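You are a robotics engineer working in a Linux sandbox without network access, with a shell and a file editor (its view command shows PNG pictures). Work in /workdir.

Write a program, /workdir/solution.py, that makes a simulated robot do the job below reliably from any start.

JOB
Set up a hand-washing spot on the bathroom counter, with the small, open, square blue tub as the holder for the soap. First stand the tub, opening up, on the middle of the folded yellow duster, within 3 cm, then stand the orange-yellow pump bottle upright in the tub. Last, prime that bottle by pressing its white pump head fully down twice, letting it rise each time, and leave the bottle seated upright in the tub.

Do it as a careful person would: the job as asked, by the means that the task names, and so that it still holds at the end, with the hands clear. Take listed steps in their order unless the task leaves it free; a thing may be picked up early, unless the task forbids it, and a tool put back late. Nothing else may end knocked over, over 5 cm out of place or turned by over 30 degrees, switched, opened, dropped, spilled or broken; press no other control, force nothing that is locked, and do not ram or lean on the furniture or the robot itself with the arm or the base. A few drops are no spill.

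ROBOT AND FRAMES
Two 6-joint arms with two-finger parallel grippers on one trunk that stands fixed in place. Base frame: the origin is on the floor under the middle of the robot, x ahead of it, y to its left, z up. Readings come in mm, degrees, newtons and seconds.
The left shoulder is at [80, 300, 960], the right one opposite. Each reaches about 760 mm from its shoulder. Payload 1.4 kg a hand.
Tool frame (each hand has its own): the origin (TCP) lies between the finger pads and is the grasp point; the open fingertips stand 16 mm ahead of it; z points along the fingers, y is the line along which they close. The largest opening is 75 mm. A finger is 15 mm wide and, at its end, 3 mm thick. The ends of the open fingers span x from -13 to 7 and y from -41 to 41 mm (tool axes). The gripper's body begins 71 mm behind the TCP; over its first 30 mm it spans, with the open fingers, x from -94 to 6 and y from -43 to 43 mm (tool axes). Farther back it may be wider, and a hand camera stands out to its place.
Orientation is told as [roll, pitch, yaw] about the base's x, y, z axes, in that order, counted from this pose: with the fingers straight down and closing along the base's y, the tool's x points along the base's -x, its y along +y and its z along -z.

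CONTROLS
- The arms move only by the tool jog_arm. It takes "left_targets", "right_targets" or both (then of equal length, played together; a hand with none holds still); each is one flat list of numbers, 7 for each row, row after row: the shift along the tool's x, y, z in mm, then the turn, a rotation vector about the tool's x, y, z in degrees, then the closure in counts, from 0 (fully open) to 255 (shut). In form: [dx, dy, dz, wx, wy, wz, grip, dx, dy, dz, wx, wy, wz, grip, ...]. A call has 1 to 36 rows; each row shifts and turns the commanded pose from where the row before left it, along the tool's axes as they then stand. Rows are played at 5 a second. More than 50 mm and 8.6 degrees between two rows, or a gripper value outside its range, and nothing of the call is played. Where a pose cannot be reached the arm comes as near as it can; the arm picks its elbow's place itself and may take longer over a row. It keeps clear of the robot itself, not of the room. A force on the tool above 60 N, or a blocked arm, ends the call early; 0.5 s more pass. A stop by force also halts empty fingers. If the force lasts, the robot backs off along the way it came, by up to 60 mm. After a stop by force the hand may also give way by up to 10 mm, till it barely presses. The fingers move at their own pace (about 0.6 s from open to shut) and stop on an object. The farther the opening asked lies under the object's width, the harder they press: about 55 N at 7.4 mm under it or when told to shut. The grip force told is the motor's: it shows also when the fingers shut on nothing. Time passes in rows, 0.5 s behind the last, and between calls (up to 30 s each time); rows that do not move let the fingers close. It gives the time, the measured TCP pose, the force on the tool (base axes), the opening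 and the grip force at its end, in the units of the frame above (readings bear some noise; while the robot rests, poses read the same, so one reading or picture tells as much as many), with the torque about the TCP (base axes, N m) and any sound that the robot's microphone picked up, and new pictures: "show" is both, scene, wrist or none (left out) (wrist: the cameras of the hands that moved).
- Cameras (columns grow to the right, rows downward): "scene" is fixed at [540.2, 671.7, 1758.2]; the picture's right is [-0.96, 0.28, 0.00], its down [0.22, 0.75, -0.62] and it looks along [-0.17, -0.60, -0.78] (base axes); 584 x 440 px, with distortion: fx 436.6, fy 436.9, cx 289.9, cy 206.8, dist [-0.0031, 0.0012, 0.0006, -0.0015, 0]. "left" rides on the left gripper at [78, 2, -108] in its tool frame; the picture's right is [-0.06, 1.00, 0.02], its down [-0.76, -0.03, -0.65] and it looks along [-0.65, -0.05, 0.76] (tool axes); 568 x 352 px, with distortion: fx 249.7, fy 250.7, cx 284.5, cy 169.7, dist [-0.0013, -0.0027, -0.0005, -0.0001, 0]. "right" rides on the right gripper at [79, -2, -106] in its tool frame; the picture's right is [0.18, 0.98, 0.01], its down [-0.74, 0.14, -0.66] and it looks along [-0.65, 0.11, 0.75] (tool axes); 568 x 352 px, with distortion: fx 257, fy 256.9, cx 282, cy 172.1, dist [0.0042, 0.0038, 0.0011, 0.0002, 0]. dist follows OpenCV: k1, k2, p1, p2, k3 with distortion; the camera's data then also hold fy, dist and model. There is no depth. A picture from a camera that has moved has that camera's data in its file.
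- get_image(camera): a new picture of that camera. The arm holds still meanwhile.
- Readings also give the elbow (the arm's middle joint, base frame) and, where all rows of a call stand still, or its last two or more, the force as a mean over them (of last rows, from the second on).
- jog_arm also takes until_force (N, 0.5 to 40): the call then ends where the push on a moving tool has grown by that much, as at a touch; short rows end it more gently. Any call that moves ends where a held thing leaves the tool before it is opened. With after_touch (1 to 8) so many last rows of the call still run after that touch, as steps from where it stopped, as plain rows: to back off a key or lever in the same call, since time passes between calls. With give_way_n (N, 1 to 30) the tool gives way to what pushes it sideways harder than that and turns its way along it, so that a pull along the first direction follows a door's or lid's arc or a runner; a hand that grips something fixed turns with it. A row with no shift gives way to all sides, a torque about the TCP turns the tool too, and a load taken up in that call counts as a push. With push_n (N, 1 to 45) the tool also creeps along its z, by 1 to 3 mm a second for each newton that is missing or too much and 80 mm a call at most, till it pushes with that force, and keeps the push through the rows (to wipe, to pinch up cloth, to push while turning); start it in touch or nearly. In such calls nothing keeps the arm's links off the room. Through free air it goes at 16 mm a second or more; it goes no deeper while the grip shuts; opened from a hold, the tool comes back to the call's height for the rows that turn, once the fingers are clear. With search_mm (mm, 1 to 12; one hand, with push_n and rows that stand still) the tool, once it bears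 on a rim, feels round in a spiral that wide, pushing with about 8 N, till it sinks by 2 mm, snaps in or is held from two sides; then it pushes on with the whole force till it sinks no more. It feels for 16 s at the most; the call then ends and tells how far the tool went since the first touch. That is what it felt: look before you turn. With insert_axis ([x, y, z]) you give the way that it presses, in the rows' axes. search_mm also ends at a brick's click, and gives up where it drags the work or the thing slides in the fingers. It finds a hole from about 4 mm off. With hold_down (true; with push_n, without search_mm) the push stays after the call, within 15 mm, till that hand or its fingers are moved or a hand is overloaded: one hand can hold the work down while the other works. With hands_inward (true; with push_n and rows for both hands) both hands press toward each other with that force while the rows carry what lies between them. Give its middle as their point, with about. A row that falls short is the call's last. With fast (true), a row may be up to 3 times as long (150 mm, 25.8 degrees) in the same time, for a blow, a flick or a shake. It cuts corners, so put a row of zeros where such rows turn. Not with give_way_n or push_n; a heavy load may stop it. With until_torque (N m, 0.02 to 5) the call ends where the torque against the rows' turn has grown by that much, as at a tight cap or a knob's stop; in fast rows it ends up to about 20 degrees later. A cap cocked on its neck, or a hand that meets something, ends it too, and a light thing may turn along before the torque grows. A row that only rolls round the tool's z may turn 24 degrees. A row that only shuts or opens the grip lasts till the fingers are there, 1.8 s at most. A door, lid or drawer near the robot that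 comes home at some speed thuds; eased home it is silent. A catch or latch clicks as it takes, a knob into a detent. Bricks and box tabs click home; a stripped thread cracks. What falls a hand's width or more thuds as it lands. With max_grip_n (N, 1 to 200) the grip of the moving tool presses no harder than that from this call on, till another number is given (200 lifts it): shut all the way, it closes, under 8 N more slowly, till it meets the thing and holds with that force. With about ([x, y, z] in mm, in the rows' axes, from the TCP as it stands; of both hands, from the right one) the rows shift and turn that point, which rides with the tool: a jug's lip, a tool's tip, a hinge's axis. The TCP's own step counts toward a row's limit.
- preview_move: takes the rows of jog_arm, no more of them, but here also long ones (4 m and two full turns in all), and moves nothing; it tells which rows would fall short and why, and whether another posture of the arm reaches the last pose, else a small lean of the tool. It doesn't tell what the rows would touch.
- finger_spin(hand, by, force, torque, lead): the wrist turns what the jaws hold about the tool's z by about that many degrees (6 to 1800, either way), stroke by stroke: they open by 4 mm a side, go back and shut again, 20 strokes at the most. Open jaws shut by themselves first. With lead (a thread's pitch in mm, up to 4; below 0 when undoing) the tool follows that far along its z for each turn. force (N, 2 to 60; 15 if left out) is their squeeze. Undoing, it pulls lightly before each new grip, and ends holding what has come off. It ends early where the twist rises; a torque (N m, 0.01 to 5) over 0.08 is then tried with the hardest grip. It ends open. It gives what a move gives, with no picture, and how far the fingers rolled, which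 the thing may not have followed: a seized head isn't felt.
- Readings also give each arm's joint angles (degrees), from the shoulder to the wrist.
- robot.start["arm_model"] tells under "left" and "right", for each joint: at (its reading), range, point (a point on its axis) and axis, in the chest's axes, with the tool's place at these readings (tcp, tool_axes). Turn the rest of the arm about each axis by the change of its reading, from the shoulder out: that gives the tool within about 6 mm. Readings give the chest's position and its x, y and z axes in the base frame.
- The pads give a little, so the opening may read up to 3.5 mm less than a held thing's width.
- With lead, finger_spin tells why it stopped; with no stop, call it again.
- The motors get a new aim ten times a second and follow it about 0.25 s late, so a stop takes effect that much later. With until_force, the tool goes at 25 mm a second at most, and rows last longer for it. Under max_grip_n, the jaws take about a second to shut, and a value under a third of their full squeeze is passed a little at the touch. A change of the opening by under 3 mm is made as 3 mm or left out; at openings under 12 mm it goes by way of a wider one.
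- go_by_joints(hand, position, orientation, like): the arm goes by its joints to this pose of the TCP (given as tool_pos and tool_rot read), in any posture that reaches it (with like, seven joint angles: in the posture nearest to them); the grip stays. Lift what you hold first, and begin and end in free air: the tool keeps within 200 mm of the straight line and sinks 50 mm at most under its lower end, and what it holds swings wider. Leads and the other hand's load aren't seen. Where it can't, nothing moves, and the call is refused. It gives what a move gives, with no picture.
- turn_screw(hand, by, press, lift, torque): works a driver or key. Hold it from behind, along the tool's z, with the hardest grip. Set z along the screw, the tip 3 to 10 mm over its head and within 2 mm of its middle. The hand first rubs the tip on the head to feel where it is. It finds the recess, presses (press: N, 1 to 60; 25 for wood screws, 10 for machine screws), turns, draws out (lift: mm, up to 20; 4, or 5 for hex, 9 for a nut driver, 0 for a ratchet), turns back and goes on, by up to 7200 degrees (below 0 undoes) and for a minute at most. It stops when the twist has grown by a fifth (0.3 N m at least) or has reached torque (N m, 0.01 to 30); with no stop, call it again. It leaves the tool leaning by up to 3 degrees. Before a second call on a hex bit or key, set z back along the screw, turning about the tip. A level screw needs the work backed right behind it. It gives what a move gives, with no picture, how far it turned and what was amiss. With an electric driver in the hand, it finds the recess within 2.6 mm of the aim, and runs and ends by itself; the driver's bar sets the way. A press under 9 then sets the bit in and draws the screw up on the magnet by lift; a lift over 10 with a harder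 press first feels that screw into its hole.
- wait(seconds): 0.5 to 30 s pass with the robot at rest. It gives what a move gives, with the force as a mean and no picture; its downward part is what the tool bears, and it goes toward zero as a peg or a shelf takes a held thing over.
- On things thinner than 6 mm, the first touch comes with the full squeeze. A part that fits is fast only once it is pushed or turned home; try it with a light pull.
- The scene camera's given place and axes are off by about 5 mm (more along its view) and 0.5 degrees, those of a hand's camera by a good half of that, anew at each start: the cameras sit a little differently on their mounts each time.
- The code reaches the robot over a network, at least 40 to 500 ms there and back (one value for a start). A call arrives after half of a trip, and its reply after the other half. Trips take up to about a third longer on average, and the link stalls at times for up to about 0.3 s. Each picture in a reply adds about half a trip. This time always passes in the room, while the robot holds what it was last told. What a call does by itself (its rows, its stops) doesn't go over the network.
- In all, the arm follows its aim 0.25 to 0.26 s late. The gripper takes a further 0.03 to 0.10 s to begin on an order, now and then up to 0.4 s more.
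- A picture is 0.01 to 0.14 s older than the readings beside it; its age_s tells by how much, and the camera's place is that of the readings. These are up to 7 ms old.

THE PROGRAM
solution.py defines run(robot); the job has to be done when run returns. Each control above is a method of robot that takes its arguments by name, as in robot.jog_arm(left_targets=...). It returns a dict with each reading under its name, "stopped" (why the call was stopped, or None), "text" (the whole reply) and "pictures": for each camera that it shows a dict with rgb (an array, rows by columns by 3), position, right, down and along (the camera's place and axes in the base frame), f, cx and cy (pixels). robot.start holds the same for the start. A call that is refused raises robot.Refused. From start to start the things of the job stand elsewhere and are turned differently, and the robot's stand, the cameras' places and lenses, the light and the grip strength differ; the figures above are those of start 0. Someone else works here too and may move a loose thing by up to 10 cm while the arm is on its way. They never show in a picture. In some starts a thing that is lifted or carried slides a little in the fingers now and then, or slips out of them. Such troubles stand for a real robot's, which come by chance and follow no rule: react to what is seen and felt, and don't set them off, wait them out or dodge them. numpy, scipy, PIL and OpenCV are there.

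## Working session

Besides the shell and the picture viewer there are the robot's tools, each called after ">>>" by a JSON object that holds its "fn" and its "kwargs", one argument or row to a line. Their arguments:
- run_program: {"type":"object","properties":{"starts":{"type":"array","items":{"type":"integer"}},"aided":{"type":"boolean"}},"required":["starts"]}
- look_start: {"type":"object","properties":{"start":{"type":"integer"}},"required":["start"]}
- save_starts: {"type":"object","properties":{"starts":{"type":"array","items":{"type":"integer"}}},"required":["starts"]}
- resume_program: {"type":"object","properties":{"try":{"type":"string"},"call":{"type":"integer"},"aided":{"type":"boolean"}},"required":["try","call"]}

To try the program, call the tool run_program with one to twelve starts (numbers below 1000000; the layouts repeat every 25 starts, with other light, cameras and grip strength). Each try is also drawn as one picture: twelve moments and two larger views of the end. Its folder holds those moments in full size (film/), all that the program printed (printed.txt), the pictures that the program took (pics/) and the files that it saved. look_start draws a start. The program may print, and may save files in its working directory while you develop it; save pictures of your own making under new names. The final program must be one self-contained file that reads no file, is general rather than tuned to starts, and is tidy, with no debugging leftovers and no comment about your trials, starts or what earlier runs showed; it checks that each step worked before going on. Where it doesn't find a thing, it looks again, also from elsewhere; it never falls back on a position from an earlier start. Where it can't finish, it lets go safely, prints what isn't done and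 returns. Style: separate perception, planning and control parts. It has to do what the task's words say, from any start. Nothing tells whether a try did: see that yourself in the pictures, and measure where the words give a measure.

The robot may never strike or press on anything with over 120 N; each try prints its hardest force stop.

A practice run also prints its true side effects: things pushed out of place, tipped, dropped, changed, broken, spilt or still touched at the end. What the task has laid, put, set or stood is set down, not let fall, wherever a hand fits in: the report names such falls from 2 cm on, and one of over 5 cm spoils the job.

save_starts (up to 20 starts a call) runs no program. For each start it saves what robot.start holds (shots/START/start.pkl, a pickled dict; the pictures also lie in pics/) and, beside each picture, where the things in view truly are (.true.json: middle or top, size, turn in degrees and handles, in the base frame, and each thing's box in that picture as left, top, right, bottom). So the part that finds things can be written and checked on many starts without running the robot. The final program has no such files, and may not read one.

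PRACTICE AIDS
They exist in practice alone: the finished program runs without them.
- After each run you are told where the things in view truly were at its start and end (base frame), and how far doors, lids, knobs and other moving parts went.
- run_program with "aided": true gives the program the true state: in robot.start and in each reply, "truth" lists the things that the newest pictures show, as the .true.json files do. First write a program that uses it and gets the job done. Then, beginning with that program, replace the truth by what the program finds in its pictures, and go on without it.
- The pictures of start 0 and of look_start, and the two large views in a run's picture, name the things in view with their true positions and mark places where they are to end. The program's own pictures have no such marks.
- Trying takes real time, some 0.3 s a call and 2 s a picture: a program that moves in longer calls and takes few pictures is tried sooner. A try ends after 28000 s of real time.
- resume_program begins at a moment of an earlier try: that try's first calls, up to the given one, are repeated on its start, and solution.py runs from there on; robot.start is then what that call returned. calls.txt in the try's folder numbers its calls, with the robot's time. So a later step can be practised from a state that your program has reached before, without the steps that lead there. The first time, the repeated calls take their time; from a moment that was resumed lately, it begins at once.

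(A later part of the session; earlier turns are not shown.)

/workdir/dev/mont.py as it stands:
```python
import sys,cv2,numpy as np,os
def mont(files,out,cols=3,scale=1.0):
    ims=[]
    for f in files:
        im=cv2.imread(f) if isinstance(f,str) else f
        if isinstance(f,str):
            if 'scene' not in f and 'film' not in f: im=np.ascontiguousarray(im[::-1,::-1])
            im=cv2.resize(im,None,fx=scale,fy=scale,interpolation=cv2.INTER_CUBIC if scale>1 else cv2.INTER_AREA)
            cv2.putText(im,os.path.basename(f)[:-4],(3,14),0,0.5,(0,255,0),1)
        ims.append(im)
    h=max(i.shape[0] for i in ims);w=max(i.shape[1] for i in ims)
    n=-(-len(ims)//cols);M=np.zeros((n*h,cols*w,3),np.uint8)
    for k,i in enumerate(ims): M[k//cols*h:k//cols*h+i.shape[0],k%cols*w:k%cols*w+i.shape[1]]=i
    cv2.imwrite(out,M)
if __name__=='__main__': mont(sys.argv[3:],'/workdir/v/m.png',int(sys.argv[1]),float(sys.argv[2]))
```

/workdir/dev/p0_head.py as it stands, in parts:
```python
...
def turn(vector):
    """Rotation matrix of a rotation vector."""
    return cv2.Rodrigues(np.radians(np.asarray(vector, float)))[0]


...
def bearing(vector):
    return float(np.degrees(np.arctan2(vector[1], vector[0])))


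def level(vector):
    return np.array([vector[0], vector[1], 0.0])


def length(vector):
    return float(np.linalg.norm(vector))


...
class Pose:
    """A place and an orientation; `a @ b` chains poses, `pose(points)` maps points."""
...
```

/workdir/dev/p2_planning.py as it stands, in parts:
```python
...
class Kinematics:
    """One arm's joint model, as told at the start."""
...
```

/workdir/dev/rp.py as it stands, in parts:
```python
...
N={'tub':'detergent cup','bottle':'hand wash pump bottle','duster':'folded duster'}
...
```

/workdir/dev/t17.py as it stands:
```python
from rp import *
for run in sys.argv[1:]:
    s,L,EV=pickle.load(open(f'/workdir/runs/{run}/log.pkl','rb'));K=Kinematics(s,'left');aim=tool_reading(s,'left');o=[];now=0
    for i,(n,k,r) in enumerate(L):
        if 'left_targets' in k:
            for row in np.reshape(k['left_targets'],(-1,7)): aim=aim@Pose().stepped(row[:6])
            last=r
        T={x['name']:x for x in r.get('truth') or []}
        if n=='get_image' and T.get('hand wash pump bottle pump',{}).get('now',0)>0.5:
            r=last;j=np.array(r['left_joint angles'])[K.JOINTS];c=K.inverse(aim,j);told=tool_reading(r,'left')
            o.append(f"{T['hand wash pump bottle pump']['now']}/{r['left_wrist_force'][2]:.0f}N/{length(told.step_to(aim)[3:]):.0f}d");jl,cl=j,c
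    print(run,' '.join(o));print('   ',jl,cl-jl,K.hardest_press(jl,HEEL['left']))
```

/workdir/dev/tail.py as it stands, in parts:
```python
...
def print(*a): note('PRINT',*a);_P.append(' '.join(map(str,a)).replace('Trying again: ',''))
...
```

```bash
cd /workdir/dev && cat p1_perception.py
```

```text
# ======================================================================================
# Perception
# ======================================================================================

# Nominal shapes; the actual size and proportions are estimated from the pictures.
TUB_HALF, TUB_HEIGHT, TUB_WALL, TUB_FLOOR = 47.3, 55.0, 3.0, 4.0
DUSTER_HALF, DUSTER_HEIGHT = 97.5, 19.0
BOTTLE_RADIUS, BOTTLE_SHOULDER, COLLAR_RADIUS, COLLAR_TOP = 27.6, 121.3, 12.2, 136.0
PUMP_TOP, PUMP_STROKE, NOZZLE_REACH = 170.0, 12.0, 35.0
BOTTLE_PROFILE = ((0, 0.9), (4, 0.97), (10, 1), (100, 1), (108, 0.93), (113, 0.82),
                  (117, 0.67), (BOTTLE_SHOULDER, 0.43))


def slab_points(half, height, chamfer):
    ticks = np.linspace(chamfer - half, half - chamfer, 9)
    return np.array([point for tick in ticks for side in (-half, half) for z in (0, height)
                     for point in ((tick, side, z), (side, tick, z))])


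def lathe_points(radius, profile):
    return np.array([radius * share * heading(angle) + z * UP
                     for z, share in profile for angle in range(0, 360, 12)])


def sample(image, pixels):
    pixels = pixels.astype(np.float32)
    return cv2.remap(image, pixels[..., 0], pixels[..., 1], cv2.INTER_LINEAR,
                     borderMode=cv2.BORDER_REPLICATE)


def inner_depth(mask):
    """Each pixel's distance from the edge of the mask."""
    return cv2.distanceTransform(np.pad(np.uint8(mask), 1), cv2.DIST_L2, 5)[1:-1, 1:-1].copy()


class View:
    """One picture: its lens, and for each thing a map of how well the pixels match its colour."""

    def __init__(self, picture):
        axes = np.array([picture["right"], picture["down"], picture["along"]]).T
        self.told = Pose(picture["position"], Rotation.from_matrix(axes).as_matrix())
        self.pose = self.told
        self.focal = np.array([picture["f"], picture.get("fy", picture["f"])])
        self.centre = np.array([picture["cx"], picture["cy"]])
        self.distortion = picture.get("dist", np.zeros(5))
        self.rgb = np.asarray(picture["rgb"], np.float32)
        self.size = np.array(self.rgb.shape[1::-1])

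        logs = np.log(cv2.GaussianBlur(self.rgb, (0, 0), 0.7) + 8)
        red, blue, light = logs[..., 0] - logs[..., 1], logs[..., 2] - logs[..., 1], logs[..., 1]
        plain = (np.abs(red - 0.13) < 0.2) & (np.abs(blue + 0.13) < 0.2)
        plain |= not plain.any()
        plain &= light >= np.percentile(light[plain], 60)
        red, blue, light = (c - np.median(c[plain]) for c in (red, blue, light))
        hue = np.degrees(np.arctan2(red, -blue))
        self.hue, self.tint, self.light = hue, np.hypot(red, blue), light
        self.colour = {
            "tub": ramp(blue - red, 0.2, 0.5) * ramp(-red, 0.06, 0.16) * ramp(blue + red, -0.25, -0.12),
            "bottle": ramp(red - blue, 0.2, 0.55) * ramp(hue, 8, 15),
            "duster": ramp(-blue, 0.15, 0.5) * ramp(hue, 22, 15),
        }
        grey = ramp(np.hypot(red + 0.07, blue - 0.1), 0.3, 0.2) * ramp(self.colour["tub"], 0.7, 0.4)
        self.gripper = grey * ramp(-light, 0.55, 0.8)
        self.white = grey * ramp(blue - red + 0.2 * np.maximum(light, 0), 0.03, 0.09)

    def project(self, points):
        local = self.pose.inverse()(points)
        x, y = (local[:, :2] / np.maximum(local[:, 2:], 1.0)).T
        k1, k2, p1, p2, k3 = self.distortion
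        r2 = np.minimum(x * x + y * y, 3.0)
        gain = 1 + r2 * (k1 + r2 * (k2 + r2 * k3)) + np.clip(2 * (p1 * y + p2 * x), -0.05, 0.05)
        return np.c_[x * gain + p2 * r2, y * gain + p1 * r2] * self.focal + self.centre

    def inside(self, pixels, border=4):
        return np.all((pixels > border) & (pixels < self.size - 1 - border), axis=-1)

    def silhouette(self, points):
        """Those points, in order, that form the outline of their convex hull."""
        local = self.pose.inverse()(points)
        ahead = local[:, 2] > 20
        if ahead.sum() < 4:
            return points[:0]
        flat = (local[ahead, :2] / local[ahead, 2:]).astype(np.float32)
        return points[ahead][cv2.convexHull(flat, returnPoints=False).ravel()]

    def cover(self, points, grow=0):
        """Mask of the pixels that a convex body covers."""
        mask = np.zeros(self.rgb.shape[:2], np.float32)
        corners = self.silhouette(points)
        if len(corners):
            polygon = np.int32(np.clip(self.project(corners), -1e4, 1e4).round())
            cv2.fillPoly(mask, [polygon], 1)
            cv2.polylines(mask, [polygon], True, 1, 2 * grow + 1)
        return mask

    def covers(self, points, pixels, margin):
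        """Which of these pixels lie inside a convex body's outline by more than the margin."""
        polygon = np.float32(self.project(self.silhouette(points)))
        return np.array([len(polygon) > 2 and cv2.pointPolygonTest(polygon, pixel, True) > margin
                         for pixel in pixels.tolist()], bool)

    def prominence(self, thing):
        """How many pixels of the thing's colour lie where it is expected."""
        return (self.cover(thing.body()) * self.colour[thing.name]).sum() if thing.found else 0

    def outline(self, points, count=100):
        """Evenly spread points of a convex body's outline, with their pixels and outward normals."""
        corners = self.silhouette(points)
        if len(corners) < 3:
            return points[:0], np.zeros((0, 2)), np.zeros((0, 2))
        loop = np.r_[corners, corners[:1]]
        local = self.pose.inverse()(loop)
        way = np.r_[0, np.cumsum(np.linalg.norm(np.diff(local[:, :2] / local[:, 2:], axis=0), axis=1))]
        weighted = np.c_[loop, np.ones(len(loop))] / local[:, 2:]

        def at(places):
            mixed = np.stack([np.interp(places, way, column) for column in weighted.T], axis=1)
            return mixed[:, :3] / mixed[:, 3:]

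        spacing = min(way[-1] / count, 0.024)
        places = np.arange(spacing / 2, way[-1] - 1e-4, spacing)
        spots = at(places)
        pixels = self.project(spots)
        tangent = self.project(at(places + 1e-4)) - pixels
        normals = tangent[:, ::-1] * [1, -1] / (np.linalg.norm(tangent, axis=1, keepdims=True) + 1e-12)
        keep = self.inside(pixels)
        return spots[keep], pixels[keep], normals[keep]

    def find_edges(self, name, pixels, normals, reach):
        """Along each normal, the place where the thing's colour ends, and whether there is one."""
        offsets = np.arange(-reach - 4, reach + 5)
        profile = sample(self.colour[name], pixels[:, None] + normals[:, None] * offsets[:, None])
        drop = cv2.filter2D(profile, -1, np.array([[1, 1, 1, 1, 0, -1, -1, -1, -1]]) / 4)[:, 4:-4]
        offsets = offsets[4:-4]
        best = np.argmax(drop - 0.1 * np.abs(offsets) / reach, axis=1)
        edges = pixels + normals * offsets[best][:, None]

        colours = sample(self.rgb, edges[:, None] + normals[:, None] * np.arange(-3, 3.1, 0.5)[:, None])
        outer = colours[:, -2:].mean(1)
        contrast = colours[:, :2].mean(1) - outer
        share = np.einsum("ijk,ik->ij", colours - outer[:, None], contrast)
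        share = np.clip(share / (contrast ** 2 + 1).sum(1, keepdims=True), 0, 1)
        edges = edges + normals * 6.5 * (share.mean(1, keepdims=True) - 0.45)
        return edges, (drop[np.arange(len(best)), best] > 0.3) & self.inside(edges)

    def patches(self, name):
        """Middles and radii of the largest discs that fit into a thing's colour."""
        mask = cv2.morphologyEx(np.uint8(self.colour[name] > 0.5), cv2.MORPH_CLOSE, np.ones((5, 5), np.uint8))
        depth = inner_depth(mask)
        for _ in range(14):
            _, radius, _, middle = cv2.minMaxLoc(depth)
            if radius < 3:
                return
            yield np.array(middle), radius
            cv2.circle(depth, middle, int(1.3 * radius), 0, -1)

    def fingertip(self, guess, span=24):
        """Pixel of the dark fingertip that points up the picture near guess, or None."""
        corner = np.int32(guess.round()) - span
        if not self.inside(guess, span + 1):
            return None
        patch = self.rgb[corner[1]:corner[1] + 2 * span, corner[0]:corner[0] + 2 * span].mean(2)
        patch = cv2.resize(patch, None, fx=4, fy=4, interpolation=cv2.INTER_CUBIC)
        mask = np.uint8(patch < np.mean(np.percentile(patch, (8, 55))))
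        mask = cv2.morphologyEx(mask, cv2.MORPH_OPEN, cv2.getStructuringElement(cv2.MORPH_ELLIPSE, (17, 17)))
        count, labels, stats, _ = cv2.connectedComponentsWithStats(mask)
        if count < 2:
            return None
        rows, columns = np.nonzero(labels == 1 + np.argmax(stats[1:, cv2.CC_STAT_AREA]))
        tip = corner + (np.array([columns[rows < rows.min() + 8].mean(), rows.min()]) - 1.5) / 4
        return tip if length(tip - guess) < 0.8 * span else None


def mount_error(view, mount, opening):
    """How far a hand camera sits from its told mount, judged by the fingertips, or None."""
    view.pose = mount
    tips = np.array([[6.5, sign * (opening / 2 + 1.5), 16.0] for sign in (-1, 1)])
    expected = view.project(tips)
    found = [view.fingertip(pixel) for pixel in expected]
    if any(tip is None for tip in found):
        return None
    slope = np.array([(view.project(tips - axis) - expected).ravel() for axis in np.eye(3)]).T
    miss = (np.array(found) - expected).ravel()
    shift = np.linalg.solve(slope.T @ slope + 0.05 * np.eye(3), slope.T @ miss)
    return shift if length(slope @ shift - miss) < 2 and length(shift) < 14 else None


class Thing:
    """A convex body. Its pose is that of the middle of its foot; stretch is in percent
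    (overall size, and the two ways in which its plan can be oblong)."""

    def __init__(self, name, points, stretch_spread, yaw_spread):
        self.name, self.points = name, points
        self.stretch_spread, self.yaw_spread = np.array(stretch_spread), yaw_spread
        self.pose, self.stretch = Pose(), np.zeros(3)
        self.found = False
        self.seen_by = set()
        self.holder = self.in_hand = None

    def oblong(self, step, points):
        """How the oblong plan displaces these points of the nominal shape."""
        along, across = (self.stretch[1:] + step[7:]) / 100
        return points @ np.array([[along, across, 0], [across, -along, 0], [0, 0, 0]])

    def body(self, step=np.zeros(9), points=None):
        """Points of the nominal shape in the base frame, after a step of pose and stretch."""
        points = self.points if points is None else np.asarray(points, float)
        size = 1 + (self.stretch[0] + step[6]) / 100
        return self.pose.stepped(step)(size * (points + self.oblong(step, points)))

    def nominal(self, step, spots):
        """The inverse of body."""
        points = local = self.pose.stepped(step).inverse()(spots) / (1 + (self.stretch[0] + step[6]) / 100)
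        for _ in range(5):
            points = local - self.oblong(step, points)
        return points

    def outline(self, view, step):
        """Spots on the body at which its colour ends, with their pixels and outward normals."""
        return view.outline(self.body(step))

    def plain(self, step, spots):
        """Which of these spots on the body are sure to show the thing's colour."""
        return np.ones(len(spots), bool)

    def likeness(self, view, step):
        """From 0 to 1: how well the picture agrees in more than outline and colour."""
        return 1.0

    def pixel_slopes(self, view, step, spots):
        """How the pixels of these spots on the body move with each entry of the step."""
        local = self.nominal(step, spots)
        moved = np.concatenate([self.body(step + 0.01 * axis, local) for axis in np.eye(10, 9)])
        pixels = view.project(moved).reshape(10, -1, 2)
        return (pixels[:9] - pixels[9]) / 0.01


class Bottle(Thing):
    """The oval body has a white label low down, and grows round toward the white collar and pump."""

    COLLAR = lathe_points(COLLAR_RADIUS, ((BOTTLE_SHOULDER, 1), (COLLAR_TOP, 1)))

    def outline(self, view, step):
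        """Seen from above, the collar cuts a notch into the body's outline."""
        body, collar = self.body(step), self.body(step, self.COLLAR)
        outer = view.outline(body)
        if self.nominal(step, view.pose.pos)[2] < COLLAR_TOP:
            return outer
        spots, pixels, normals = view.outline(collar, 20)
        keep = np.r_[~view.covers(collar, outer[1], -2), view.covers(body, pixels, 4)]
        return [np.concatenate(parts)[keep] for parts in zip(outer, (spots, pixels, -normals))]

    def oblong(self, step, points):
        return super().oblong(step, points) * ramp(points[..., 2:], 123, 105)

    def plain(self, step, spots):
        height = self.nominal(step, spots)[:, 2]
        return (height > 36) & (height < 114)

    def likeness(self, view, step):
        def along_axis(image, heights, unseen_value):
            pixels = view.project(self.body(step, np.outer(heights, UP)))[None]
            unseen = (sample(view.gripper, pixels) > 0.4) | ~view.inside(pixels)
            return np.where(unseen, unseen_value, sample(image, pixels)).mean()

        top = along_axis(view.white, (128, 131, 135, 161, 165, 168), 0.5)
        orange = along_axis(ramp(view.hue, 6, 20), range(60, 105, 3), 0.8)
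        foot = along_axis(np.maximum.reduce([view.white, view.colour["bottle"], view.colour["tub"]]),
                          range(0, 40, 4), 0.8)
        return float((0.3 + 0.7 * top) * orange * (0.3 + 0.7 * foot))


class Sighting:
    """The fit of a thing's outline to one picture, begun at a step from its expected state."""

    def __init__(self, view, thing, hidden, prior, step, reaches):
        self.step, self.share, self.matches, self.likeness = step, 0.0, 0, 0.0
        for reach in reaches:
            spots, pixels, normals = thing.outline(view, self.step)
            if len(spots) < 15:
                return
            edges, good = view.find_edges(thing.name, pixels, normals, reach)
            beside = normals[:, None] * np.array([-1, 2, 4])[:, None]
            plain = thing.plain(self.step, spots)
            good &= (sample(hidden, edges[:, None] + beside).max(1) < 0.4) & (plain | (reach <= 5))
            if good.sum() < 12:
                return
            miss = ((edges - pixels) * normals).sum(1)[good]
            slopes = np.einsum("kij,ij->ik", thing.pixel_slopes(view, self.step, spots[good]), normals[good])
            blur = max(0.8, reach / 4)
            weights = 0.25 / blur ** 2 / (1 + (miss / blur) ** 2)
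            self.information = slopes.T * weights @ slopes
            self.pull = self.information @ self.step + slopes.T * weights @ miss
            self.step = np.linalg.solve(self.information + prior, self.pull)
        in_sight = good | (plain & (sample(hidden, pixels[:, None] + beside).max(1) < 0.4))
        self.edges = edges[good]
        self.matches = int((np.abs(miss) < 1.5).sum())
        area = view.cover(thing.body(self.step)) * (hidden < 0.4)
        filled = (area * (view.colour[thing.name] > 0.3)).sum() / (area.sum() + 1)
        self.share = min(self.matches / in_sight.sum(), 1.6 * filled)
        self.likeness = thing.likeness(view, self.step)

    def merit(self):
        return np.sqrt(self.matches) * self.share * (0.1 + self.likeness)

    def convincing(self):
        return self.matches >= 22 and self.share >= 0.5


class Clutter:
    """A height map of whatever else stands on the counter, carved down by every view."""

    CELL = 8.0

    def __init__(self):
        x, y = np.meshgrid(np.arange(420, 820, self.CELL), np.arange(-560, 560, self.CELL))
        self.ground = np.stack([x, y, 0 * x], axis=-1)
        self.height = np.full(x.shape, np.inf)
        self.tree = None

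    def carve(self, view, counter, things):
        known = np.maximum.reduce([view.gripper] + [view.cover(thing.body(), 3) for thing in things])
        occupied = np.maximum(ramp(view.tint, 0.1, 0.18), known)
        heights = np.arange(4, 130, self.CELL)
        points = (self.ground.reshape(-1, 1, 3) + np.outer(counter + heights, UP)).reshape(-1, 3)
        pixels = view.project(points).reshape(-1, len(heights), 2)
        solid = (sample(occupied, pixels) > 0.5) | ~view.inside(pixels)
        height = np.cumprod(solid, axis=1).sum(1) * self.CELL
        ahead = view.pose.inverse()(points[::len(heights)])[:, 2] > 20
        seen = ahead & view.inside(pixels[:, 0]) & (sample(known, pixels[:, :1])[:, 0] < 0.3)
        self.height = np.minimum(self.height, np.where(seen, height, np.inf).reshape(self.height.shape))
        self.tree = None

    def distance(self, points, counter):
        if self.tree is None:
            height = np.float32(np.where(np.isfinite(self.height), self.height, 0))
            height = cv2.morphologyEx(height, cv2.MORPH_OPEN, cv2.getStructuringElement(cv2.MORPH_CROSS, (3, 3)))
            layers = [self.ground[height > z] + z * UP for z in np.arange(4, 130, self.CELL)]
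            self.tree = cKDTree(np.concatenate(layers + [-1e4 * UP[None]]))
        return self.tree.query(points - counter * UP, distance_upper_bound=90)[0] - self.CELL / 2


class World:
    """A Kalman filter over the counter's height, the things, and the errors of the scene
    camera's and the hands' told poses. Estimating them together keeps each hand accurate
    relative to what its own camera sees."""

    HAND_DRIFT = np.array([3.5, 3.5, 3.5, 0.7, 0.7, 0.7])

    def __init__(self, start):
        self.tub = Thing("tub", slab_points(TUB_HALF, TUB_HEIGHT, 0.5), (1.5, 5, 0.05), 30)
        self.bottle = Bottle("bottle", lathe_points(BOTTLE_RADIUS, BOTTLE_PROFILE), (1.5, 6, 6), 0.1)
        self.duster = Thing("duster", slab_points(DUSTER_HALF, DUSTER_HEIGHT, 4), (2, 1.5, 0.5), 30)
        self.things = (self.duster, self.tub, self.bottle)
        spreads = {"counter": [40], "scene": [5, 5, 10, 0.5, 0.5, 0.5]}
        spreads.update({side: [6, 6, 6, 3, 3, 3] for side in SIDES})
        spreads.update({thing.name: [0] * 6 + list(thing.stretch_spread) for thing in self.things})
        ends = np.cumsum([len(spread) for spread in spreads.values()])
        self.index = {name: np.arange(end - len(spreads[name]), end) for name, end in zip(spreads, ends)}
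        self.covariance = np.diag(np.concatenate(list(spreads.values())) ** 2.0)

        self.told = {side: tool_reading(start, side) for side in SIDES}
        self.error = {name: Pose() for name in ("scene",) + SIDES}
        self.mount = {"scene": Pose()}
        self.mount_errors = {side: [] for side in SIDES}
        self.opening = {side: start[side + "_width"] for side in SIDES}
        for side in SIDES:
            self.true_up_mount(side, View(start["pictures"][side]))
        self.views = {}
        self.clutter = Clutter()
        self.counter = start["chest position"][2] - 80.0
        for thing in self.things:
            thing.pose = Pose([500, 0, self.counter])
            self.rest(thing, 0, 300)
            self.loosen(thing.name, self.upset(thing))

    def tool(self, side):
        """Where the hand truly is."""
        return self.told[side] @ self.error[side]

    def true_up_mount(self, side, view):
        mount, errors = self.told[side].inverse() @ view.told, self.mount_errors[side]
        if len(errors) < 5 and self.opening[side] > 70:
            error = mount_error(view, mount, self.opening[side])
            errors += [] if error is None else [error]
        self.mount[side] = mount.shifted(np.median(errors, axis=0)) if errors else mount

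    def tie(self, thing, rows, spread):
        """Make the uncertainty of a thing's pose that of rows @ state, plus its own spread."""
        index = self.index[thing.name][:6]
        change = np.eye(len(self.covariance))
        change[index] = rows
        self.covariance = change @ self.covariance @ change.T
        self.covariance[index, index] += np.square(spread)

    def rest(self, thing, height, spread):
        """The thing stands upright, this high above the counter and within spread of its place."""
        thing.holder = None
        thing.pose = Pose(level(thing.pose.pos) + (self.counter + height) * UP,
                          turn([0, 0, bearing(thing.pose.rot[:, 0])]))
        rows = np.zeros((6, len(self.covariance)))
        rows[[0, 1, 5], self.index[thing.name][[0, 1, 5]]] = 1
        rows[2, self.index["counter"]] = 1
        sink, lean = (2.5, 1.5) if height else (0.5, 0.2)
        self.tie(thing, rows, [spread, spread, sink, lean, lean, 0.1 * thing.yaw_spread])

    def hold(self, thing, side):
        thing.holder, thing.in_hand = side, self.tool(side).inverse() @ thing.pose

    def upset(self, thing):
        """Spread by which a thing may have been moved, or have slid in the hand, unnoticed."""
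        if thing.holder:
            return [10, 10, 10, 10, 10, 0.1 * thing.yaw_spread]
        return [60, 60, 0, 0, 0, thing.yaw_spread, 0, *thing.stretch_spread[1:]]

    def doubt(self, name, spread):
        """The covariance that this spread in the first entries of a part of the state adds."""
        variances = np.zeros(len(self.covariance))
        variances[self.index[name][:len(spread)]] = np.square(spread)
        return np.diag(variances)

    def loosen(self, name, spread):
        self.covariance = self.covariance + self.doubt(name, spread)

    def strain(self, side):
        """A changing push bends the arm and sinks what it pushes on into the duster."""
        self.loosen(side, 1.5 * self.HAND_DRIFT)

    def frame_rows(self, name, point):
        """How the state's errors move something at point that rides on a hand or the scene camera."""
        rows = np.zeros((6, len(self.covariance)))
        rows[:, self.index[name]] = (carry_over(self.tool(name).pos, point)
                                     @ np.kron(np.eye(2), self.told[name].rot))
        return rows

    def follow(self, reply):
        """Take in the hands' readings; their errors drift as the posture changes."""
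        for side in SIDES:
            told = tool_reading(reply, side)
            step = self.told[side].step_to(told)
            way = (length(step[:3]) + 3 * length(step[3:])) / 100
            self.loosen(side, np.sqrt(way) * self.HAND_DRIFT)
            self.told[side], self.opening[side] = told, reply[side + "_width"]
        for thing in self.things:
            if thing.holder:
                thing.pose = self.tool(thing.holder) @ thing.in_hand
                self.tie(thing, self.frame_rows(thing.holder, thing.pose.pos),
                         [2, 2, 2, 1.5, 1.5, 0.05 * thing.yaw_spread])

    def observe(self, pictures, wanted=None):
        """Take in pictures of one moment, the scene camera's first, for one thing or all."""
        for thing in self.things:
            thing.seen_by = set()
            self.loosen(thing.name, [0.7, 0.7, 0, 0, 0, 0.01 * thing.yaw_spread])
        for name in ("scene",) + SIDES:
            if name not in pictures:
                continue
            view = self.views[name] = View(pictures[name])
            if name == "scene":
                self.told[name] = view.told
            else:
                self.true_up_mount(name, view)
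            view.pose = self.tool(name) @ self.mount[name]
            for thing in [wanted] if wanted else sorted(self.things, key=view.prominence, reverse=True):
                if self.locate(thing, name, view):
                    thing.found = True
                    thing.seen_by.add(name)
                    view.pose = self.tool(name) @ self.mount[name]
        for thing in self.things:
            if thing.holder:
                self.hold(thing, thing.holder)

    def map_clutter(self):
        """Draw the clutter map afresh from each camera's newest picture."""
        self.clutter = Clutter()
        for view in self.views.values():
            self.clutter.carve(view, self.counter, [thing for thing in self.things if thing.found])

    def hidden(self, thing, view):
        """Where the thing's outline may be covered by a gripper or another thing."""
        mask = view.gripper
        away = heading(bearing(thing.pose.pos - view.pose.pos))
        farthest = 0 if thing is self.bottle else ((thing.body() - thing.pose.pos) @ away).max()
        for rival in (self.tub, self.bottle):
            if rival is not thing and rival.found:
                nearer = rival.body()[(rival.body() - thing.pose.pos) @ away < farthest]
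                mask = np.maximum(mask, view.cover(nearer, 2) * (view.colour[thing.name] < 0.5))
        return mask

    def seeds(self, thing, view, spread):
        """Steps that would put the thing on a patch of its colour, somewhere within reach."""
        middle = thing.points.mean(0, keepdims=True)
        for pixel, radius in view.patches(thing.name):
            step = np.zeros(9)
            for _ in range(4):
                spot = thing.body(step, middle)
                slopes = thing.pixel_slopes(view, step, spot)[:, 0].T
                gain = spread @ slopes.T @ np.linalg.inv(slopes @ spread @ slopes.T + 25 * np.eye(2))
                step = gain @ (pixel - view.project(spot)[0] + slopes @ step)
            x, y, _ = thing.pose.pos + step[:3]
            if step @ np.linalg.solve(spread, step) > 25 or not (250 < x < 760 and abs(y) < 560):
                continue
            if 0.4 < radius / (inner_depth(view.cover(thing.body(step))).max() + 0.1) < 1.7:
                for yaw in (0, 30, -30) if thing.yaw_spread > 1 and not thing.holder else (0,):
                    yield step + yaw * np.eye(9)[5]

    def locate(self, thing, camera, view):
        """Find the thing in the view and correct the state by it; tells whether it was seen.
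        A surprise is put down to the thing, or, if another camera has just seen it, to this camera."""
        rows = np.zeros((9, len(self.covariance)))
        rows[:, self.index[thing.name]] = np.eye(9)
        rows[:6] -= self.frame_rows(camera, thing.pose.pos)
        model_error = np.diag(np.square([0.6, 0.6, 0.6, 0.4, 0.4, 0.4, 0.5, 0.7, 0.7]))
        tight = rows @ self.covariance @ rows.T + model_error
        confirmed = thing.seen_by and not thing.holder
        surprise = (camera, 3 * self.HAND_DRIFT) if confirmed else (thing.name, self.upset(thing))
        loose = tight + rows @ self.doubt(*surprise) @ rows.T
        hidden = self.hidden(thing, view)

        def fit(spread, step, reaches):
            return Sighting(view, thing, hidden, np.linalg.inv(spread), step, reaches)

        def evidence(spread):
            return best.pull @ np.linalg.solve(best.information + np.linalg.inv(spread), best.pull)

        wide = (12, 12, 8, 5, 3, 3) if camera == "scene" else (30, 20, 12, 8, 5, 3, 3)
        fits = [fit(tight, np.zeros(9), reaches) for reaches in (wide, wide[-3:])] if thing.found else []
        if not any(found.convincing() and found.share > 0.75 for found in fits):
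            far = [fit(loose, step, wide) for step in self.seeds(thing, view, loose)]
            fits += [found for found in far if found.likeness > 0.4
                     and (found.matches >= 40 or (thing.found and length(found.step[:3]) < 25))]
        best = max(fits, key=Sighting.merit, default=None)
        if best is None or not best.convincing():
            return False
        spread = tight
        if evidence(loose) - evidence(tight) > 16:
            self.loosen(*surprise)
            spread = loose
        remaining = np.linalg.inv(best.information + np.linalg.inv(spread))
        gain = np.linalg.solve(spread, rows @ self.covariance).T
        self.covariance = self.covariance - gain @ (spread - remaining) @ gain.T
        self.correct(gain @ remaining @ best.pull)
        return True

    def correct(self, change):
        self.covariance = (self.covariance + self.covariance.T) / 2
        self.counter += change[self.index["counter"]].item()
        for name, error in self.error.items():
            self.error[name] = error.stepped(change[self.index[name]])
        for thing in self.things:
            step = change[self.index[thing.name]]
            thing.pose, thing.stretch = thing.pose.stepped(step), thing.stretch + step[6:]
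```

```bash
cd /workdir/dev && sed -i "s/,K.hardest_press(jl,HEEL\['left'\]))/)/" t17.py && python t17.py 016_start61 016_start36 016_start28 016_start29 016_start30 016_start31; cat tail.py; cat rp.py; cat sm.py
```

```text
016_start61 0.6/5N/8d 2.0/9N/12d 3.8/12N/17d 5.1/16N/21d 6.7/21N/25d 8.0/25N/29d 9.7/27N/32d 10.9/29N/32d 11.3/34N/32d 11.3/35N/32d 0.7/3N/9d 2.0/11N/13d 3.9/16N/18d 5.4/19N/22d 6.7/24N/26d 7.8/24N/30d 9.5/27N/32d 10.8/30N/32d 11.3/33N/33d 11.5/32N/33d
    [ 1.1 50.2 35.7 61.3 90.7 -0.6] [ 0.2 13.1  6.8 12.6 -1.7  1.3]
016_start36 3.0/9N/7d 7.4/13N/12d 10.3/12N/16d 12.0/17N/21d 12.0/23N/24d 12.0/24N/29d 1.3/7N/5d 4.4/5N/8d 7.5/9N/12d 9.7/13N/17d 12.0/20N/21d 12.0/23N/25d 12.0/26N/29d
    [ 1.9 38.7 57.5 43.7 91.   0.5] [-0.2  9.1  6.7 12.9 -1.3  0.9]
016_start28 0.8/4N/5d 2.9/13N/9d 4.6/16N/12d 6.3/20N/15d 7.5/23N/18d 9.1/26N/21d 10.8/32N/25d 12.0/35N/28d 12.0/36N/30d 0.9/8N/5d 2.9/13N/8d 4.8/17N/11d 6.2/17N/14d 7.9/24N/17d 9.0/28N/20d 11.1/30N/24d 12.0/36N/27d 12.0/37N/30d
    [-3.7 24.8 75.6 50.8 92.7  4.5] [-0.  11.5  8.9  9.7 -1.8  1. ]
016_start29 0.9/10N/4d 2.8/13N/8d 4.6/14N/11d 5.8/17N/14d 7.5/20N/17d 9.0/24N/19d 10.8/30N/22d 12.0/36N/25d 12.0/39N/29d 1.2/9N/5d 2.5/5N/8d 3.9/12N/10d 5.6/17N/13d 7.6/22N/16d 9.3/28N/18d 10.6/30N/21d 12.0/36N/24d 12.0/35N/27d 12.0/40N/30d
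    [19.3 39.2 52.2 64.6 91.1  0.5] [-0.2 13.8  8.5  7.5 -1.9  1. ]
016_start30 1.3/3N/5d 3.6/8N/8d 5.7/15N/12d 8.1/19N/15d 9.7/21N/18d 11.9/26N/21d 12.0/32N/25d 12.0/36N/29d 1.6/9N/6d 1.8/6N/7d 3.6/11N/10d 5.9/13N/13d 8.3/19N/16d 9.9/22N/19d 11.6/26N/23d 12.0/33N/27d 12.0/37N/31d
    [ 6.6 12.7 91.8 40.5 93.9  2.9] [-0.2  9.5  8.3 12.7 -1.6  1. ]
016_start31 0.8/8N/6d 3.0/12N/9d 4.7/17N/13d 6.3/20N/16d 7.6/21N/19d 9.2/25N/22d 11.3/31N/26d 12.0/35N/29d 12.0/36N/32d 1.0/4N/5d 2.6/12N/8d 4.8/16N/11d 6.3/18N/14d 8.3/24N/17d 9.5/25N/19d 11.5/33N/23d 12.0/36N/26d 12.0/39N/29d
    [13.9 23.6 75.4 52.9 90.3 -2. ] [-0.1 11.   8.9  9.4 -2.1  0.9]


# ---- development hooks
import pickle, time, traceback
np.set_printoptions(precision=1, suppress=True, linewidth=250)
_N={'tub':'detergent cup','bottle':'hand wash pump bottle','duster':'folded duster'}
_LOG=[];_T={};_OUT=[]
def note(*a): _OUT.append(f'[{len(_LOG)}] '+' '.join(str(x) for x in a))
class _Rec:
    def __init__(s,r): s.r=r;s.start=r.start;s.Refused=r.Refused
    def __getattr__(s,n):
        def f(**k):
            r=getattr(s.r,n)(**k);_LOG.append((n,k,r));_T.update({x['name']:x for x in r.get('truth') or []})
            for key in r:
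                if 'sound' in key or 'hear' in key or 'reach' in key: note('!!',key,r[key])
            if r.get('stopped'): note('!! stopped',r['stopped'])
            return r
        return f
def _hook(cls,name,after=None,before=None):
    if not hasattr(cls,name): return
    o=getattr(cls,name)
    def f(s,*a,**k):
        if before: before(s,*a,**k)
        try: r=o(s,*a,**k)
        except Trouble as e:
            if not hasattr(e,'n'): e.n=1;note('TROUBLE in',name,e)
            raise
        if after: after(s,r,*a,**k)
        return r
    setattr(cls,name,f)
def _obs(w,r,p,wanted=None):
    if wanted: return
    o=f'  see z{w.counter:.0f}'
    for t in w.things:
        c=t.pose(t.points[:,2].max()/2*UP if t.name!='bottle' else 68*UP);o+=f" | {t.name[0]} {''.join(sorted(c[0] for c in t.seen_by)):3} {c.round().astype(int)} l{t.pose.lean():.1f}"
        if _N[t.name] in _T: x=_T[_N[t.name]];o+=f" e{(c-x['centre']).round().astype(int)} L{x.get('tilt','')}"
    note(o)
def _arm(n): return lambda a,r,*x,**k: note(' ',n,a.side[0],a.pose.pos,'lag',a.world.told[a.side].pos-a.aim.pos,'f',a.reading('wrist_force'),'w',a.reading('width'),'' if r is None else np.round(r,1),'t',a.reply['time_s'])
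_EV=[];_D=[0]
def _ev(name):
    o=getattr(World,name)
    def f(s,*a,**k):
        if _D[0]==0 and name!='__init__': _EV.append((len(_LOG),name,[x.name if isinstance(x,Thing) else x for x in a],dict(_T)))
        _D[0]+=1
        try: return o(s,*a,**k)
        finally: _D[0]-=1
    setattr(World,name,f)
for _n in('__init__','observe','follow','hold','rest','loosen','strain','map_clutter','lose'):
    if hasattr(World,_n): _ev(_n)
_hook(World,'observe',_obs)
_hook(Planner,'presser',lambda p,r:note('presser',r))
_hook(World,'loosen',lambda w,r,n,sp:note('  loosen',n) if _LOG and sp[0] in(60,10,10.5) else 0)
for _n in('move','settle','grip','lower_onto'): _hook(Arm,_n,_arm(_n))
_hook(Planner,'route',lambda p,r,*a,**k:note('  route',[x.pos.round().tolist() for x in r]) if len(r)>1 else 0)
_hook(Planner,'transfer',lambda p,r,*a:note('transfer',r[0].thing.name,r[0].side,round(r[0].azimuth),r[0].tilt,r[0].wall,r[1],round(r[2])))
for _n in('pick','put','park','prime','stroke','recover','search'): _hook(Job,_n,before=(lambda n:lambda *a,**k:note(n))(_n))
_hook(Job,'heel_on_bottle',lambda j,r,side:note('  heel',j.world.bottle.nominal(np.zeros(9),j.world.tool(side)(HEEL[side])),'f',j.arms[side].reading('wrist_force'),'told',j.arms[side].told(HEEL[side]),'' if j.world.bottle.seen_by else 'UNSEEN','now',_T.get('hand wash pump bottle pump',{}).get('now'),'L',_T.get('hand wash pump bottle',{}).get('tilt'),_T.get('hand wash pump bottle pump',{}).get('handles')))
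_hook(Job,'touch_pump',lambda j,r,*a:note('  touched'))
_P=[];_print=print
def print(*a): note('PRINT',*a);_P.append(' '.join(map(str,a)).replace('Trying again: ',''))
_run=run
def run(robot):
    t=time.process_time()
    try: _run(_Rec(robot))
    except Exception: note(traceback.format_exc());print('CRASH',traceback.format_exc()[-300:])
    finally:
        _print(' / '.join(f'{k[:300]} x{len(list(g))}' for k,g in itertools.groupby(_P)))
        note('cpu',time.process_time()-t)
        open('notes.txt','w').write('\n'.join(_OUT)+'\n');pickle.dump((robot.start,_LOG,_EV),open('log.pkl','wb'))
import pickle,sys,time
exec(''.join(open('/workdir/dev/'+f).read() for f in('p0_head.py','p1_perception.py','p2_planning.py')))
from mont import mont
np.set_printoptions(precision=1,suppress=True,linewidth=220)
N={'tub':'detergent cup','bottle':'hand wash pump bottle','duster':'folded duster'}
def centre(t): return t.pose(t.points[:,2].max()/2*UP if t.name!='bottle' else 68*UP)
def replay(run,until=1e9,cb=None):
    s,L,EV=pickle.load(open(f'/workdir/runs/{run}/log.pkl','rb'));w=World(s)
    for i,n,a,T in EV:
        if i>until: break
        getattr(w,n)(*[getattr(w,x) if isinstance(x,str) and x in N else x for x in a]);w.T=T
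        if n=='observe' and cb: cb(w,i,a[0],T)
    return s,w
def line(w,T):
    o=f'z{w.counter:.0f}'
    for t in w.things:
        o+=f" | {t.name[0]} {''.join(sorted(c[0] for c in t.seen_by)):3} l{t.pose.lean():.0f} "+(f"e{(centre(t)-T[N[t.name]]['centre']).round().astype(int)}" if N[t.name] in T else str(centre(t).round()))
    return o
def draw(w,cam,tag='',col=None):
    v=w.views[cam];im=np.ascontiguousarray(v.rgb[...,::-1]).astype('uint8')
    if col: im=np.uint8(255*np.dstack([v.colour['tub'],v.colour['duster'],v.colour['bottle']]));im[v.gripper>0.4]=90
    for t,c in zip(w.things,((0,160,0),(0,0,255),(255,0,255))):
        for p in t.outline(v,np.zeros(9))[1]: cv2.circle(im,tuple(np.int32(p.round())),1 if cam in t.seen_by else 0,c,-1)
    if cam!='scene': im=np.ascontiguousarray(im[::-1,::-1])
    cv2.putText(im,f'{tag} {cam}',(3,14),0,0.5,(0,255,0),1);return im
if __name__=='__main__':
    ims=[]
    for spec in sys.argv[1:]:
        run,cs=spec.split(':');want={}
        for c in cs.split(','):
            k=int(''.join(x for x in c if x.isdigit()));want[k]=''.join(x for x in c if not x.isdigit())
        def cb(w,i,p,T):
            if i in want:
                print(run,i,line(w,T))
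                for cam in p:
                    if cam[0] in want[i]: ims.append(draw(w,cam,f'{run} {i}'))
                    if cam[0].upper() in want[i]: ims.append(draw(w,cam,f'{run} {i}',1))
        replay(run,max(want),cb)
    if ims: mont(ims,'/workdir/v/m.png',min(3,len(ims)))
# summary of aided runs: presses, placement, minimal margins
import sys,re,pickle,glob,numpy as np
for pat in sys.argv[1:]:
  for d in sorted(glob.glob(f'/workdir/runs/{pat}*')):
    t=open(d+'/notes.txt').read();o=d.split('/')[-1]+' '+' '.join(re.findall(r"presser \('(\w)\w+', (\d+)",t)[0] if 'presser' in t else [])
    for part in t.split('touched')[1:]:
        part=re.split(r'stroke\n|TROUBLE',part)[0]
        H=[(np.array(a.split(),float),float(f.split()[2]),b,l) for a,f,b,l in re.findall(r'heel \[(.*?)\] f \[(.*?)\].*now (\S+) L (\S+)',part)]
        H=[h for h in H if h[0][2]<175]
        if H: o+=f" | n{len(H)} full{sum(h[2]!='None' and float(h[2])>11.8 for h in H)} z{min(h[0][2] for h in H):.1f} off{max(np.hypot(*h[0][:2]) for h in H):.1f} f{max(h[1] for h in H):.0f} L{max(h[3] for h in H)}"
    o+=' | down '+' '.join(re.findall(r'lower_onto.* (\S+) t ',t))+' | loose '+''.join(x[0] for x in re.findall(r'loosen (\w+)',t))+' | cpu '+re.findall(r'cpu (\d+)',t)[0]
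    print(o,[x[:60] for x in re.findall(r'!! (.*)',t)][:3] or '')
```

```bash
cd /workdir/dev && cat t18.py; python - <<'E'
from rp import *
s,L,EV=pickle.load(open('/workdir/runs/016_start61/log.pkl','rb'))
print(s['arm_model']['left'])
K=Kinematics(s,'left')
for e in (0,5,10,14,18,22,26,30,33,36):
    j=K.home.copy(); j[2]=e
    link=Pose();pts=[]
    for p,a,an in zip(K.points,K.axes,j-K.home):
        pts.append(link(p));R=turn(a*an);link=link@Pose(p-R@p,R)
    print(e,length(pts[3]-pts[1]))
E
grep -n "heel\|presser\|touched" /workdir/runs/016_start61/notes.txt | head -40
```

```text
from rp import *
s=pickle.load(open('../shots/0/start.pkl','rb'));K=Kinematics(s,'left');h=HEEL['left']
for r in (460,480,500,520,540):
  o=[]
  for elbow in(33,25):
    K.low[2]=elbow;head=np.array([60+r,300,1064.-33]);best=(0,0)
    for t in range(22,70,2):
            R=attitude(0,t);P=Pose(head-R@h,R);j=K.inverse(P)
            if j is None: continue
            e=length(K.forward(j)[0].step_to(K.forward(K.wound_up(j,-35*UP,h))[0])[3:]);best=max(best,(round(35*32.5/e),t))
    o.append(best)
  print(r,o)
{'at': [-0.06, 26.63, 0.0, 93.15, 60.32, 90.48, -0.31], 'range': [[-148.0, 173.0], [-88.0, 118.0], [0.0, 0.0], [2.0, 175.0], [-88.0, 88.0], [2.0, 178.0], [-118.0, 118.0]], 'point': [[60.0, 300.0, -40.9], [80.0, 300.0, 0.0], [80.0, 300.0, 0.0], [198.4, 300.1, 236.0], [440.8, 300.3, 166.4], [480.2, 300.4, 92.3], [440.6, 300.7, 57.1]], 'axis': [[0.0, 0.0, -1.0], [-0.001, 1.0, 0.0], [0.0, 0.0, 0.0], [-0.001, 1.0, 0.0], [-0.001, 1.0, 0.0], [1.0, 0.001, -0.0018], [0.0018, -0.0084, 1.0]], 'slides': [False, False, False, False, False, False, False], 'tcp': [396.4, 302.0, -73.9], 'tool_axes': [[-1.0, 0.0045, 0.0019], [0.0045, 1.0, 0.0084], [-0.0018, 0.0084, -1.0]]}
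0 512.5074687225107
5 514.7183194127547
10 515.9498963627824
14 516.2284400337002
18 515.8783698801287
22 514.9001130834943
26 513.2948633946617
30 511.0645797051591
33 508.9832970478692
36 506.55337690805226
105:[110] presser ('left', 42)
108:[115]   heel [-100.    56.4  222.5] f [-5.3  0.3 -3.5] told [ 461.1  302.7 1115.8]  now -0.0 L 1 [[567.0, 293.0, 1068.0]]
111:[117]   heel [ -3.5   2.7 196.2] f [-10.8   0.4  -5.7] told [ 573.   295.7 1086.7]  now -0.0 L 1 [[567.0, 293.0, 1068.0]]
113:[119]   heel [ -1.    0.8 184.2] f [5.4 1.1 3.3] told [ 575.5  294.  1075.1]  now -0.0 L 1 [[567.0, 293.0, 1068.0]]
114:[125]   heel [  0.2   0.4 173.3] f [5.5 0.9 5.1] told [ 577.5  294.  1060.3]  now -0.0 L 1 [[568.0, 293.0, 1065.0]]
115:[125]   touched
116:[127]   heel [ -0.5  -0.1 171.9] f [-6.6  1.5  4.9] told [ 576.9  295.1 1056.9]  now 0.6 L 1 [[567.0, 293.0, 1063.0]]
117:[129]   heel [ -0.5   0.6 170.9] f [-5.9 -1.1  8.9] told [ 576.6  296.2 1054.1]  now 2.0 L 1 [[567.0, 293.0, 1061.0]]
118:[131]   heel [ -0.7   1.1 168.8] f [-4.9  0.6 12.5] told [ 576.4  296.3 1050.5]  now 3.8 L 1 [[567.0, 293.0, 1058.0]]
119:[133]   heel [  0.2   1.6 167.9] f [-3.9 -0.6 16.2] told [ 576.4  297.4 1048. ]  now 5.1 L 2 [[568.0, 294.0, 1057.0]]
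120:[135]   heel [  0.7  -0.8 165.9] f [-4.1 -0.6 20.9] told [ 576.8  295.1 1043.1]  now 6.7 L 2 [[569.0, 293.0, 1055.0]]
121:[137]   heel [  1.9  -0.8 164.6] f [ 0.9 -0.1 25.3] told [ 576.7  296.7 1035.7]  now 8.0 L 2 [[569.0, 293.0, 1053.0]]
122:[139]   heel [  2.5  -0.8 162.6] f [-7.9  0.1 27.2] told [ 578.5  297.6 1033.1]  now 9.7 L 2 [[571.0, 294.0, 1051.0]]
123:[141]   heel [  0.9   0.  161. ] f [-12.1  -0.6  29. ] told [ 577.9  297.4 1031.4]  now 10.9 L 2 [[571.0, 294.0, 1050.0]]
124:[143]   heel [  0.6   0.2 160.7] f [-2.4  0.2 34.4] told [ 578.4  297.3 1031.1]  now 11.3 L 2 [[571.0, 294.0, 1050.0]]
125:[145]   heel [  0.4   0.4 160.7] f [-2.9  0.  34.8] told [ 578.4  297.5 1031.1]  now 11.3 L 2 [[571.0, 294.0, 1050.0]]
127:[149]   heel [ -1.3   1.9 181.3] f [-1.   0.5 -0.3] told [ 576.4  294.6 1068.3]  now -0.0 L 0 [[567.0, 291.0, 1064.0]]
129:[150]   heel [ -1.4   1.9 181.3] f [-1.   0.5 -0.3] told [ 576.4  294.6 1068.3]  now -0.0 L 0 [[567.0, 291.0, 1064.0]]
131:[152]   heel [  2.2   0.7 181.9] f [3.6 0.2 2.1] told [ 579.4  294.  1069.1]  now -0.0 L 0 [[567.0, 291.0, 1064.0]]
133:[155]   heel [ -0.9  -0.  180.7] f [-9.5  0.6 -4.7] told [ 576.8  291.4 1067.9]  now -0.0 L 0 [[567.0, 291.0, 1064.0]]
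134:[164]   heel [  0.   -0.8 173.2] f [ 7.7 -0.4  7.7] told [ 576.6  291.2 1058.8]  now -0.0 L 1 [[565.0, 291.0, 1063.0]]
135:[164]   touched
136:[166]   heel [  0.2   0.4 172.3] f [-6.3 -0.7  2.8] told [ 576.6  292.9 1056.2]  now 0.7 L 1 [[565.0, 291.0, 1062.0]]
137:[168]   heel [  0.3  -0.4 170.9] f [-3.   0.7 10.6] told [ 577.   292.4 1053.7]  now 2.0 L 1 [[566.0, 292.0, 1061.0]]
138:[170]   heel [  1.5   0.1 169.4] f [ 1.9  1.2 15.5] told [ 577.8  293.8 1050.5]  now 3.9 L 1 [[567.0, 292.0, 1058.0]]
139:[172]   heel [  1.6  -0.7 167.6] f [ 1.5 -0.7 19.3] told [ 577.5  293.8 1047.1]  now 5.4 L 1 [[568.0, 292.0, 1056.0]]
140:[174]   heel [  1.9  -0.3 166.6] f [ 2.1  0.  23.5] told [ 576.6  294.7 1042.9]  now 6.7 L 1 [[568.0, 292.0, 1055.0]]
141:[176]   heel [  2.8  -1.4 165. ] f [ 0.1 -0.2 24.5] told [ 577.2  295.1 1035.8]  now 7.8 L 1 [[568.0, 293.0, 1054.0]]
142:[178]   heel [  2.7  -2.3 163. ] f [-8.4  0.8 26.8] told [ 579.1  293.5 1033.1]  now 9.5 L 2 [[570.0, 293.0, 1052.0]]
143:[180]   heel [  2.1  -1.  161.3] f [-9.8  0.  29.9] told [ 578.9  295.3 1031.3]  now 10.8 L 2 [[570.0, 293.0, 1050.0]]
144:[182]   heel [  1.5  -1.  160.6] f [-2.2 -0.6 33.3] told [ 579.5  295.3 1030.6]  now 11.3 L 2 [[571.0, 293.0, 1050.0]]
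145:[184]   heel [  1.2  -0.5 160.4] f [-7.6  0.3 32.1] told [ 579.5  295.7 1030.3]  now 11.5 L 2 [[571.0, 293.0, 1049.0]]
147:[188]   heel [ -4.8   0.1 183.9] f [ 3.4 -0.7  4.2] told [ 573.8  291.2 1070.6]  now -0.0 L 0 [[567.0, 290.0, 1064.0]]
```

```bash
cd /workdir/dev && cat > t20.py <<'E'
from rp import *
import glob
for pat in sys.argv[1:]:
  for d in sorted(glob.glob(f'/workdir/runs/{pat}*')):
    s,L,EV=pickle.load(open(d+'/log.pkl','rb'));T={}
    for n,k,r in L: T.update({x['name']:x for x in r.get('truth') or []})
    D,U,B=(np.array(T[N[k]]['centre']) for k in('duster','tub','bottle'))
    sh=np.array([60,300*np.sign(D[1]),0]);r=level(D-sh);R=turn([0,0,bearing(r)])
    print(d.split('/')[-1],'r',round(length(r)),'az',round(bearing(r)),'tub',((U-D)@R)[:2],'bottle',((B-U)@R)[:2],'z',D[2],T[N['tub']].get('size'),T[N['tub']].get('turn'),T[N['bottle']].get('size'))
E
python t20.py 012 013 016
```

```text
012_start0 r 427 az -2 tub [2.8 7.1] bottle [ 6.2 -7.8] z 886.0 [90.0, 100.0, 55.0] None [60.0, 50.0, 136.0]
012_start4 r 459 az -19 tub [0.6 1.3] bottle [5.4 2.9] z 889.0 [90.0, 100.0, 55.0] None [60.0, 50.0, 136.0]
012_start7 r 463 az -26 tub [0.5 5.8] bottle [-8.  11.7] z 886.0 [90.0, 100.0, 55.0] None [60.0, 50.0, 136.0]
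012_start8 r 394 az -8 tub [ 0.4 -3. ] bottle [14.3 -8.1] z 893.0 [90.0, 100.0, 55.0] None [60.0, 50.0, 136.0]
013_start10 r 492 az -15 tub [-41.2 -43.9] bottle [ 131.3 -188.9] z 885.0 [90.0, 100.0, 55.0] None [60.0, 50.0, 136.0]
013_start11 r 513 az -2 tub [-1.2  6. ] bottle [ 6.1 -2.8] z 886.0 [90.0, 100.0, 55.0] None [60.0, 50.0, 136.0]
013_start12 r 416 az -9 tub [ 0.8 -4.9] bottle [ 8.2 -6.8] z 887.0 [90.0, 100.0, 55.0] None [60.0, 50.0, 136.0]
013_start13 r 455 az -15 tub [-1.8  2.6] bottle [-2.3  4.6] z 892.0 [90.0, 100.0, 55.0] None [60.0, 50.0, 136.0]
013_start14 r 383 az 2 tub [2.2 4.9] bottle [ 7.  -1.2] z 885.0 [90.0, 100.0, 55.0] None [60.0, 50.0, 136.0]
013_start26 r 420 az 2 tub [7.2 3.7] bottle [ 6.  -1.3] z 880.0 [90.0, 100.0, 55.0] None [60.0, 50.0, 136.0]
013_start27 r 394 az -7 tub [ 0.1 -1. ] bottle [4.5 4.6] z 885.0 [90.0, 100.0, 55.0] None [60.0, 50.0, 136.0]
013_start9 r 412 az 3 tub [3.1 0.8] bottle [9.2 2.5] z 896.0 [90.0, 100.0, 55.0] None [60.0, 50.0, 136.0]
016_start10 r 492 az -15 tub [-2.2  4.6] bottle [ 0.8 -7. ] z 884.0 [90.0, 100.0, 55.0] None [60.0, 50.0, 136.0]
016_start28 r 421 az 3 tub [2.3 4.9] bottle [ 0.9 -2.1] z 885.0 [90.0, 100.0, 55.0] None [60.0, 50.0, 136.0]
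016_start29 r 459 az -19 tub [-0.6 -1.3] bottle [-6. -1.] z 889.0 [90.0, 100.0, 55.0] None [60.0, 50.0, 136.0]
016_start30 r 379 az -4 tub [6.9 1.5] bottle [ 2.5 -6.8] z 886.0 [90.0, 100.0, 55.0] None [60.0, 50.0, 136.0]
016_start31 r 408 az -11 tub [-0.6  2.9] bottle [  5.1 -15.3] z 894.0 [90.0, 100.0, 55.0] None [60.0, 50.0, 136.0]
016_start35 r 492 az -15 tub [1.2 3.4] bottle [ -2.  -11.9] z 884.0 [90.0, 100.0, 55.0] None [60.0, 50.0, 136.0]
016_start36 r 513 az -2 tub [-10.2   4.6] bottle [ 0.1 -2. ] z 886.0 [90.0, 100.0, 55.0] None [60.0, 50.0, 136.0]
016_start61 r 513 az -2 tub [-11.1   2.6] bottle [4.8 5.2] z 886.0 [90.0, 100.0, 55.0] None [60.0, 50.0, 136.0]
```

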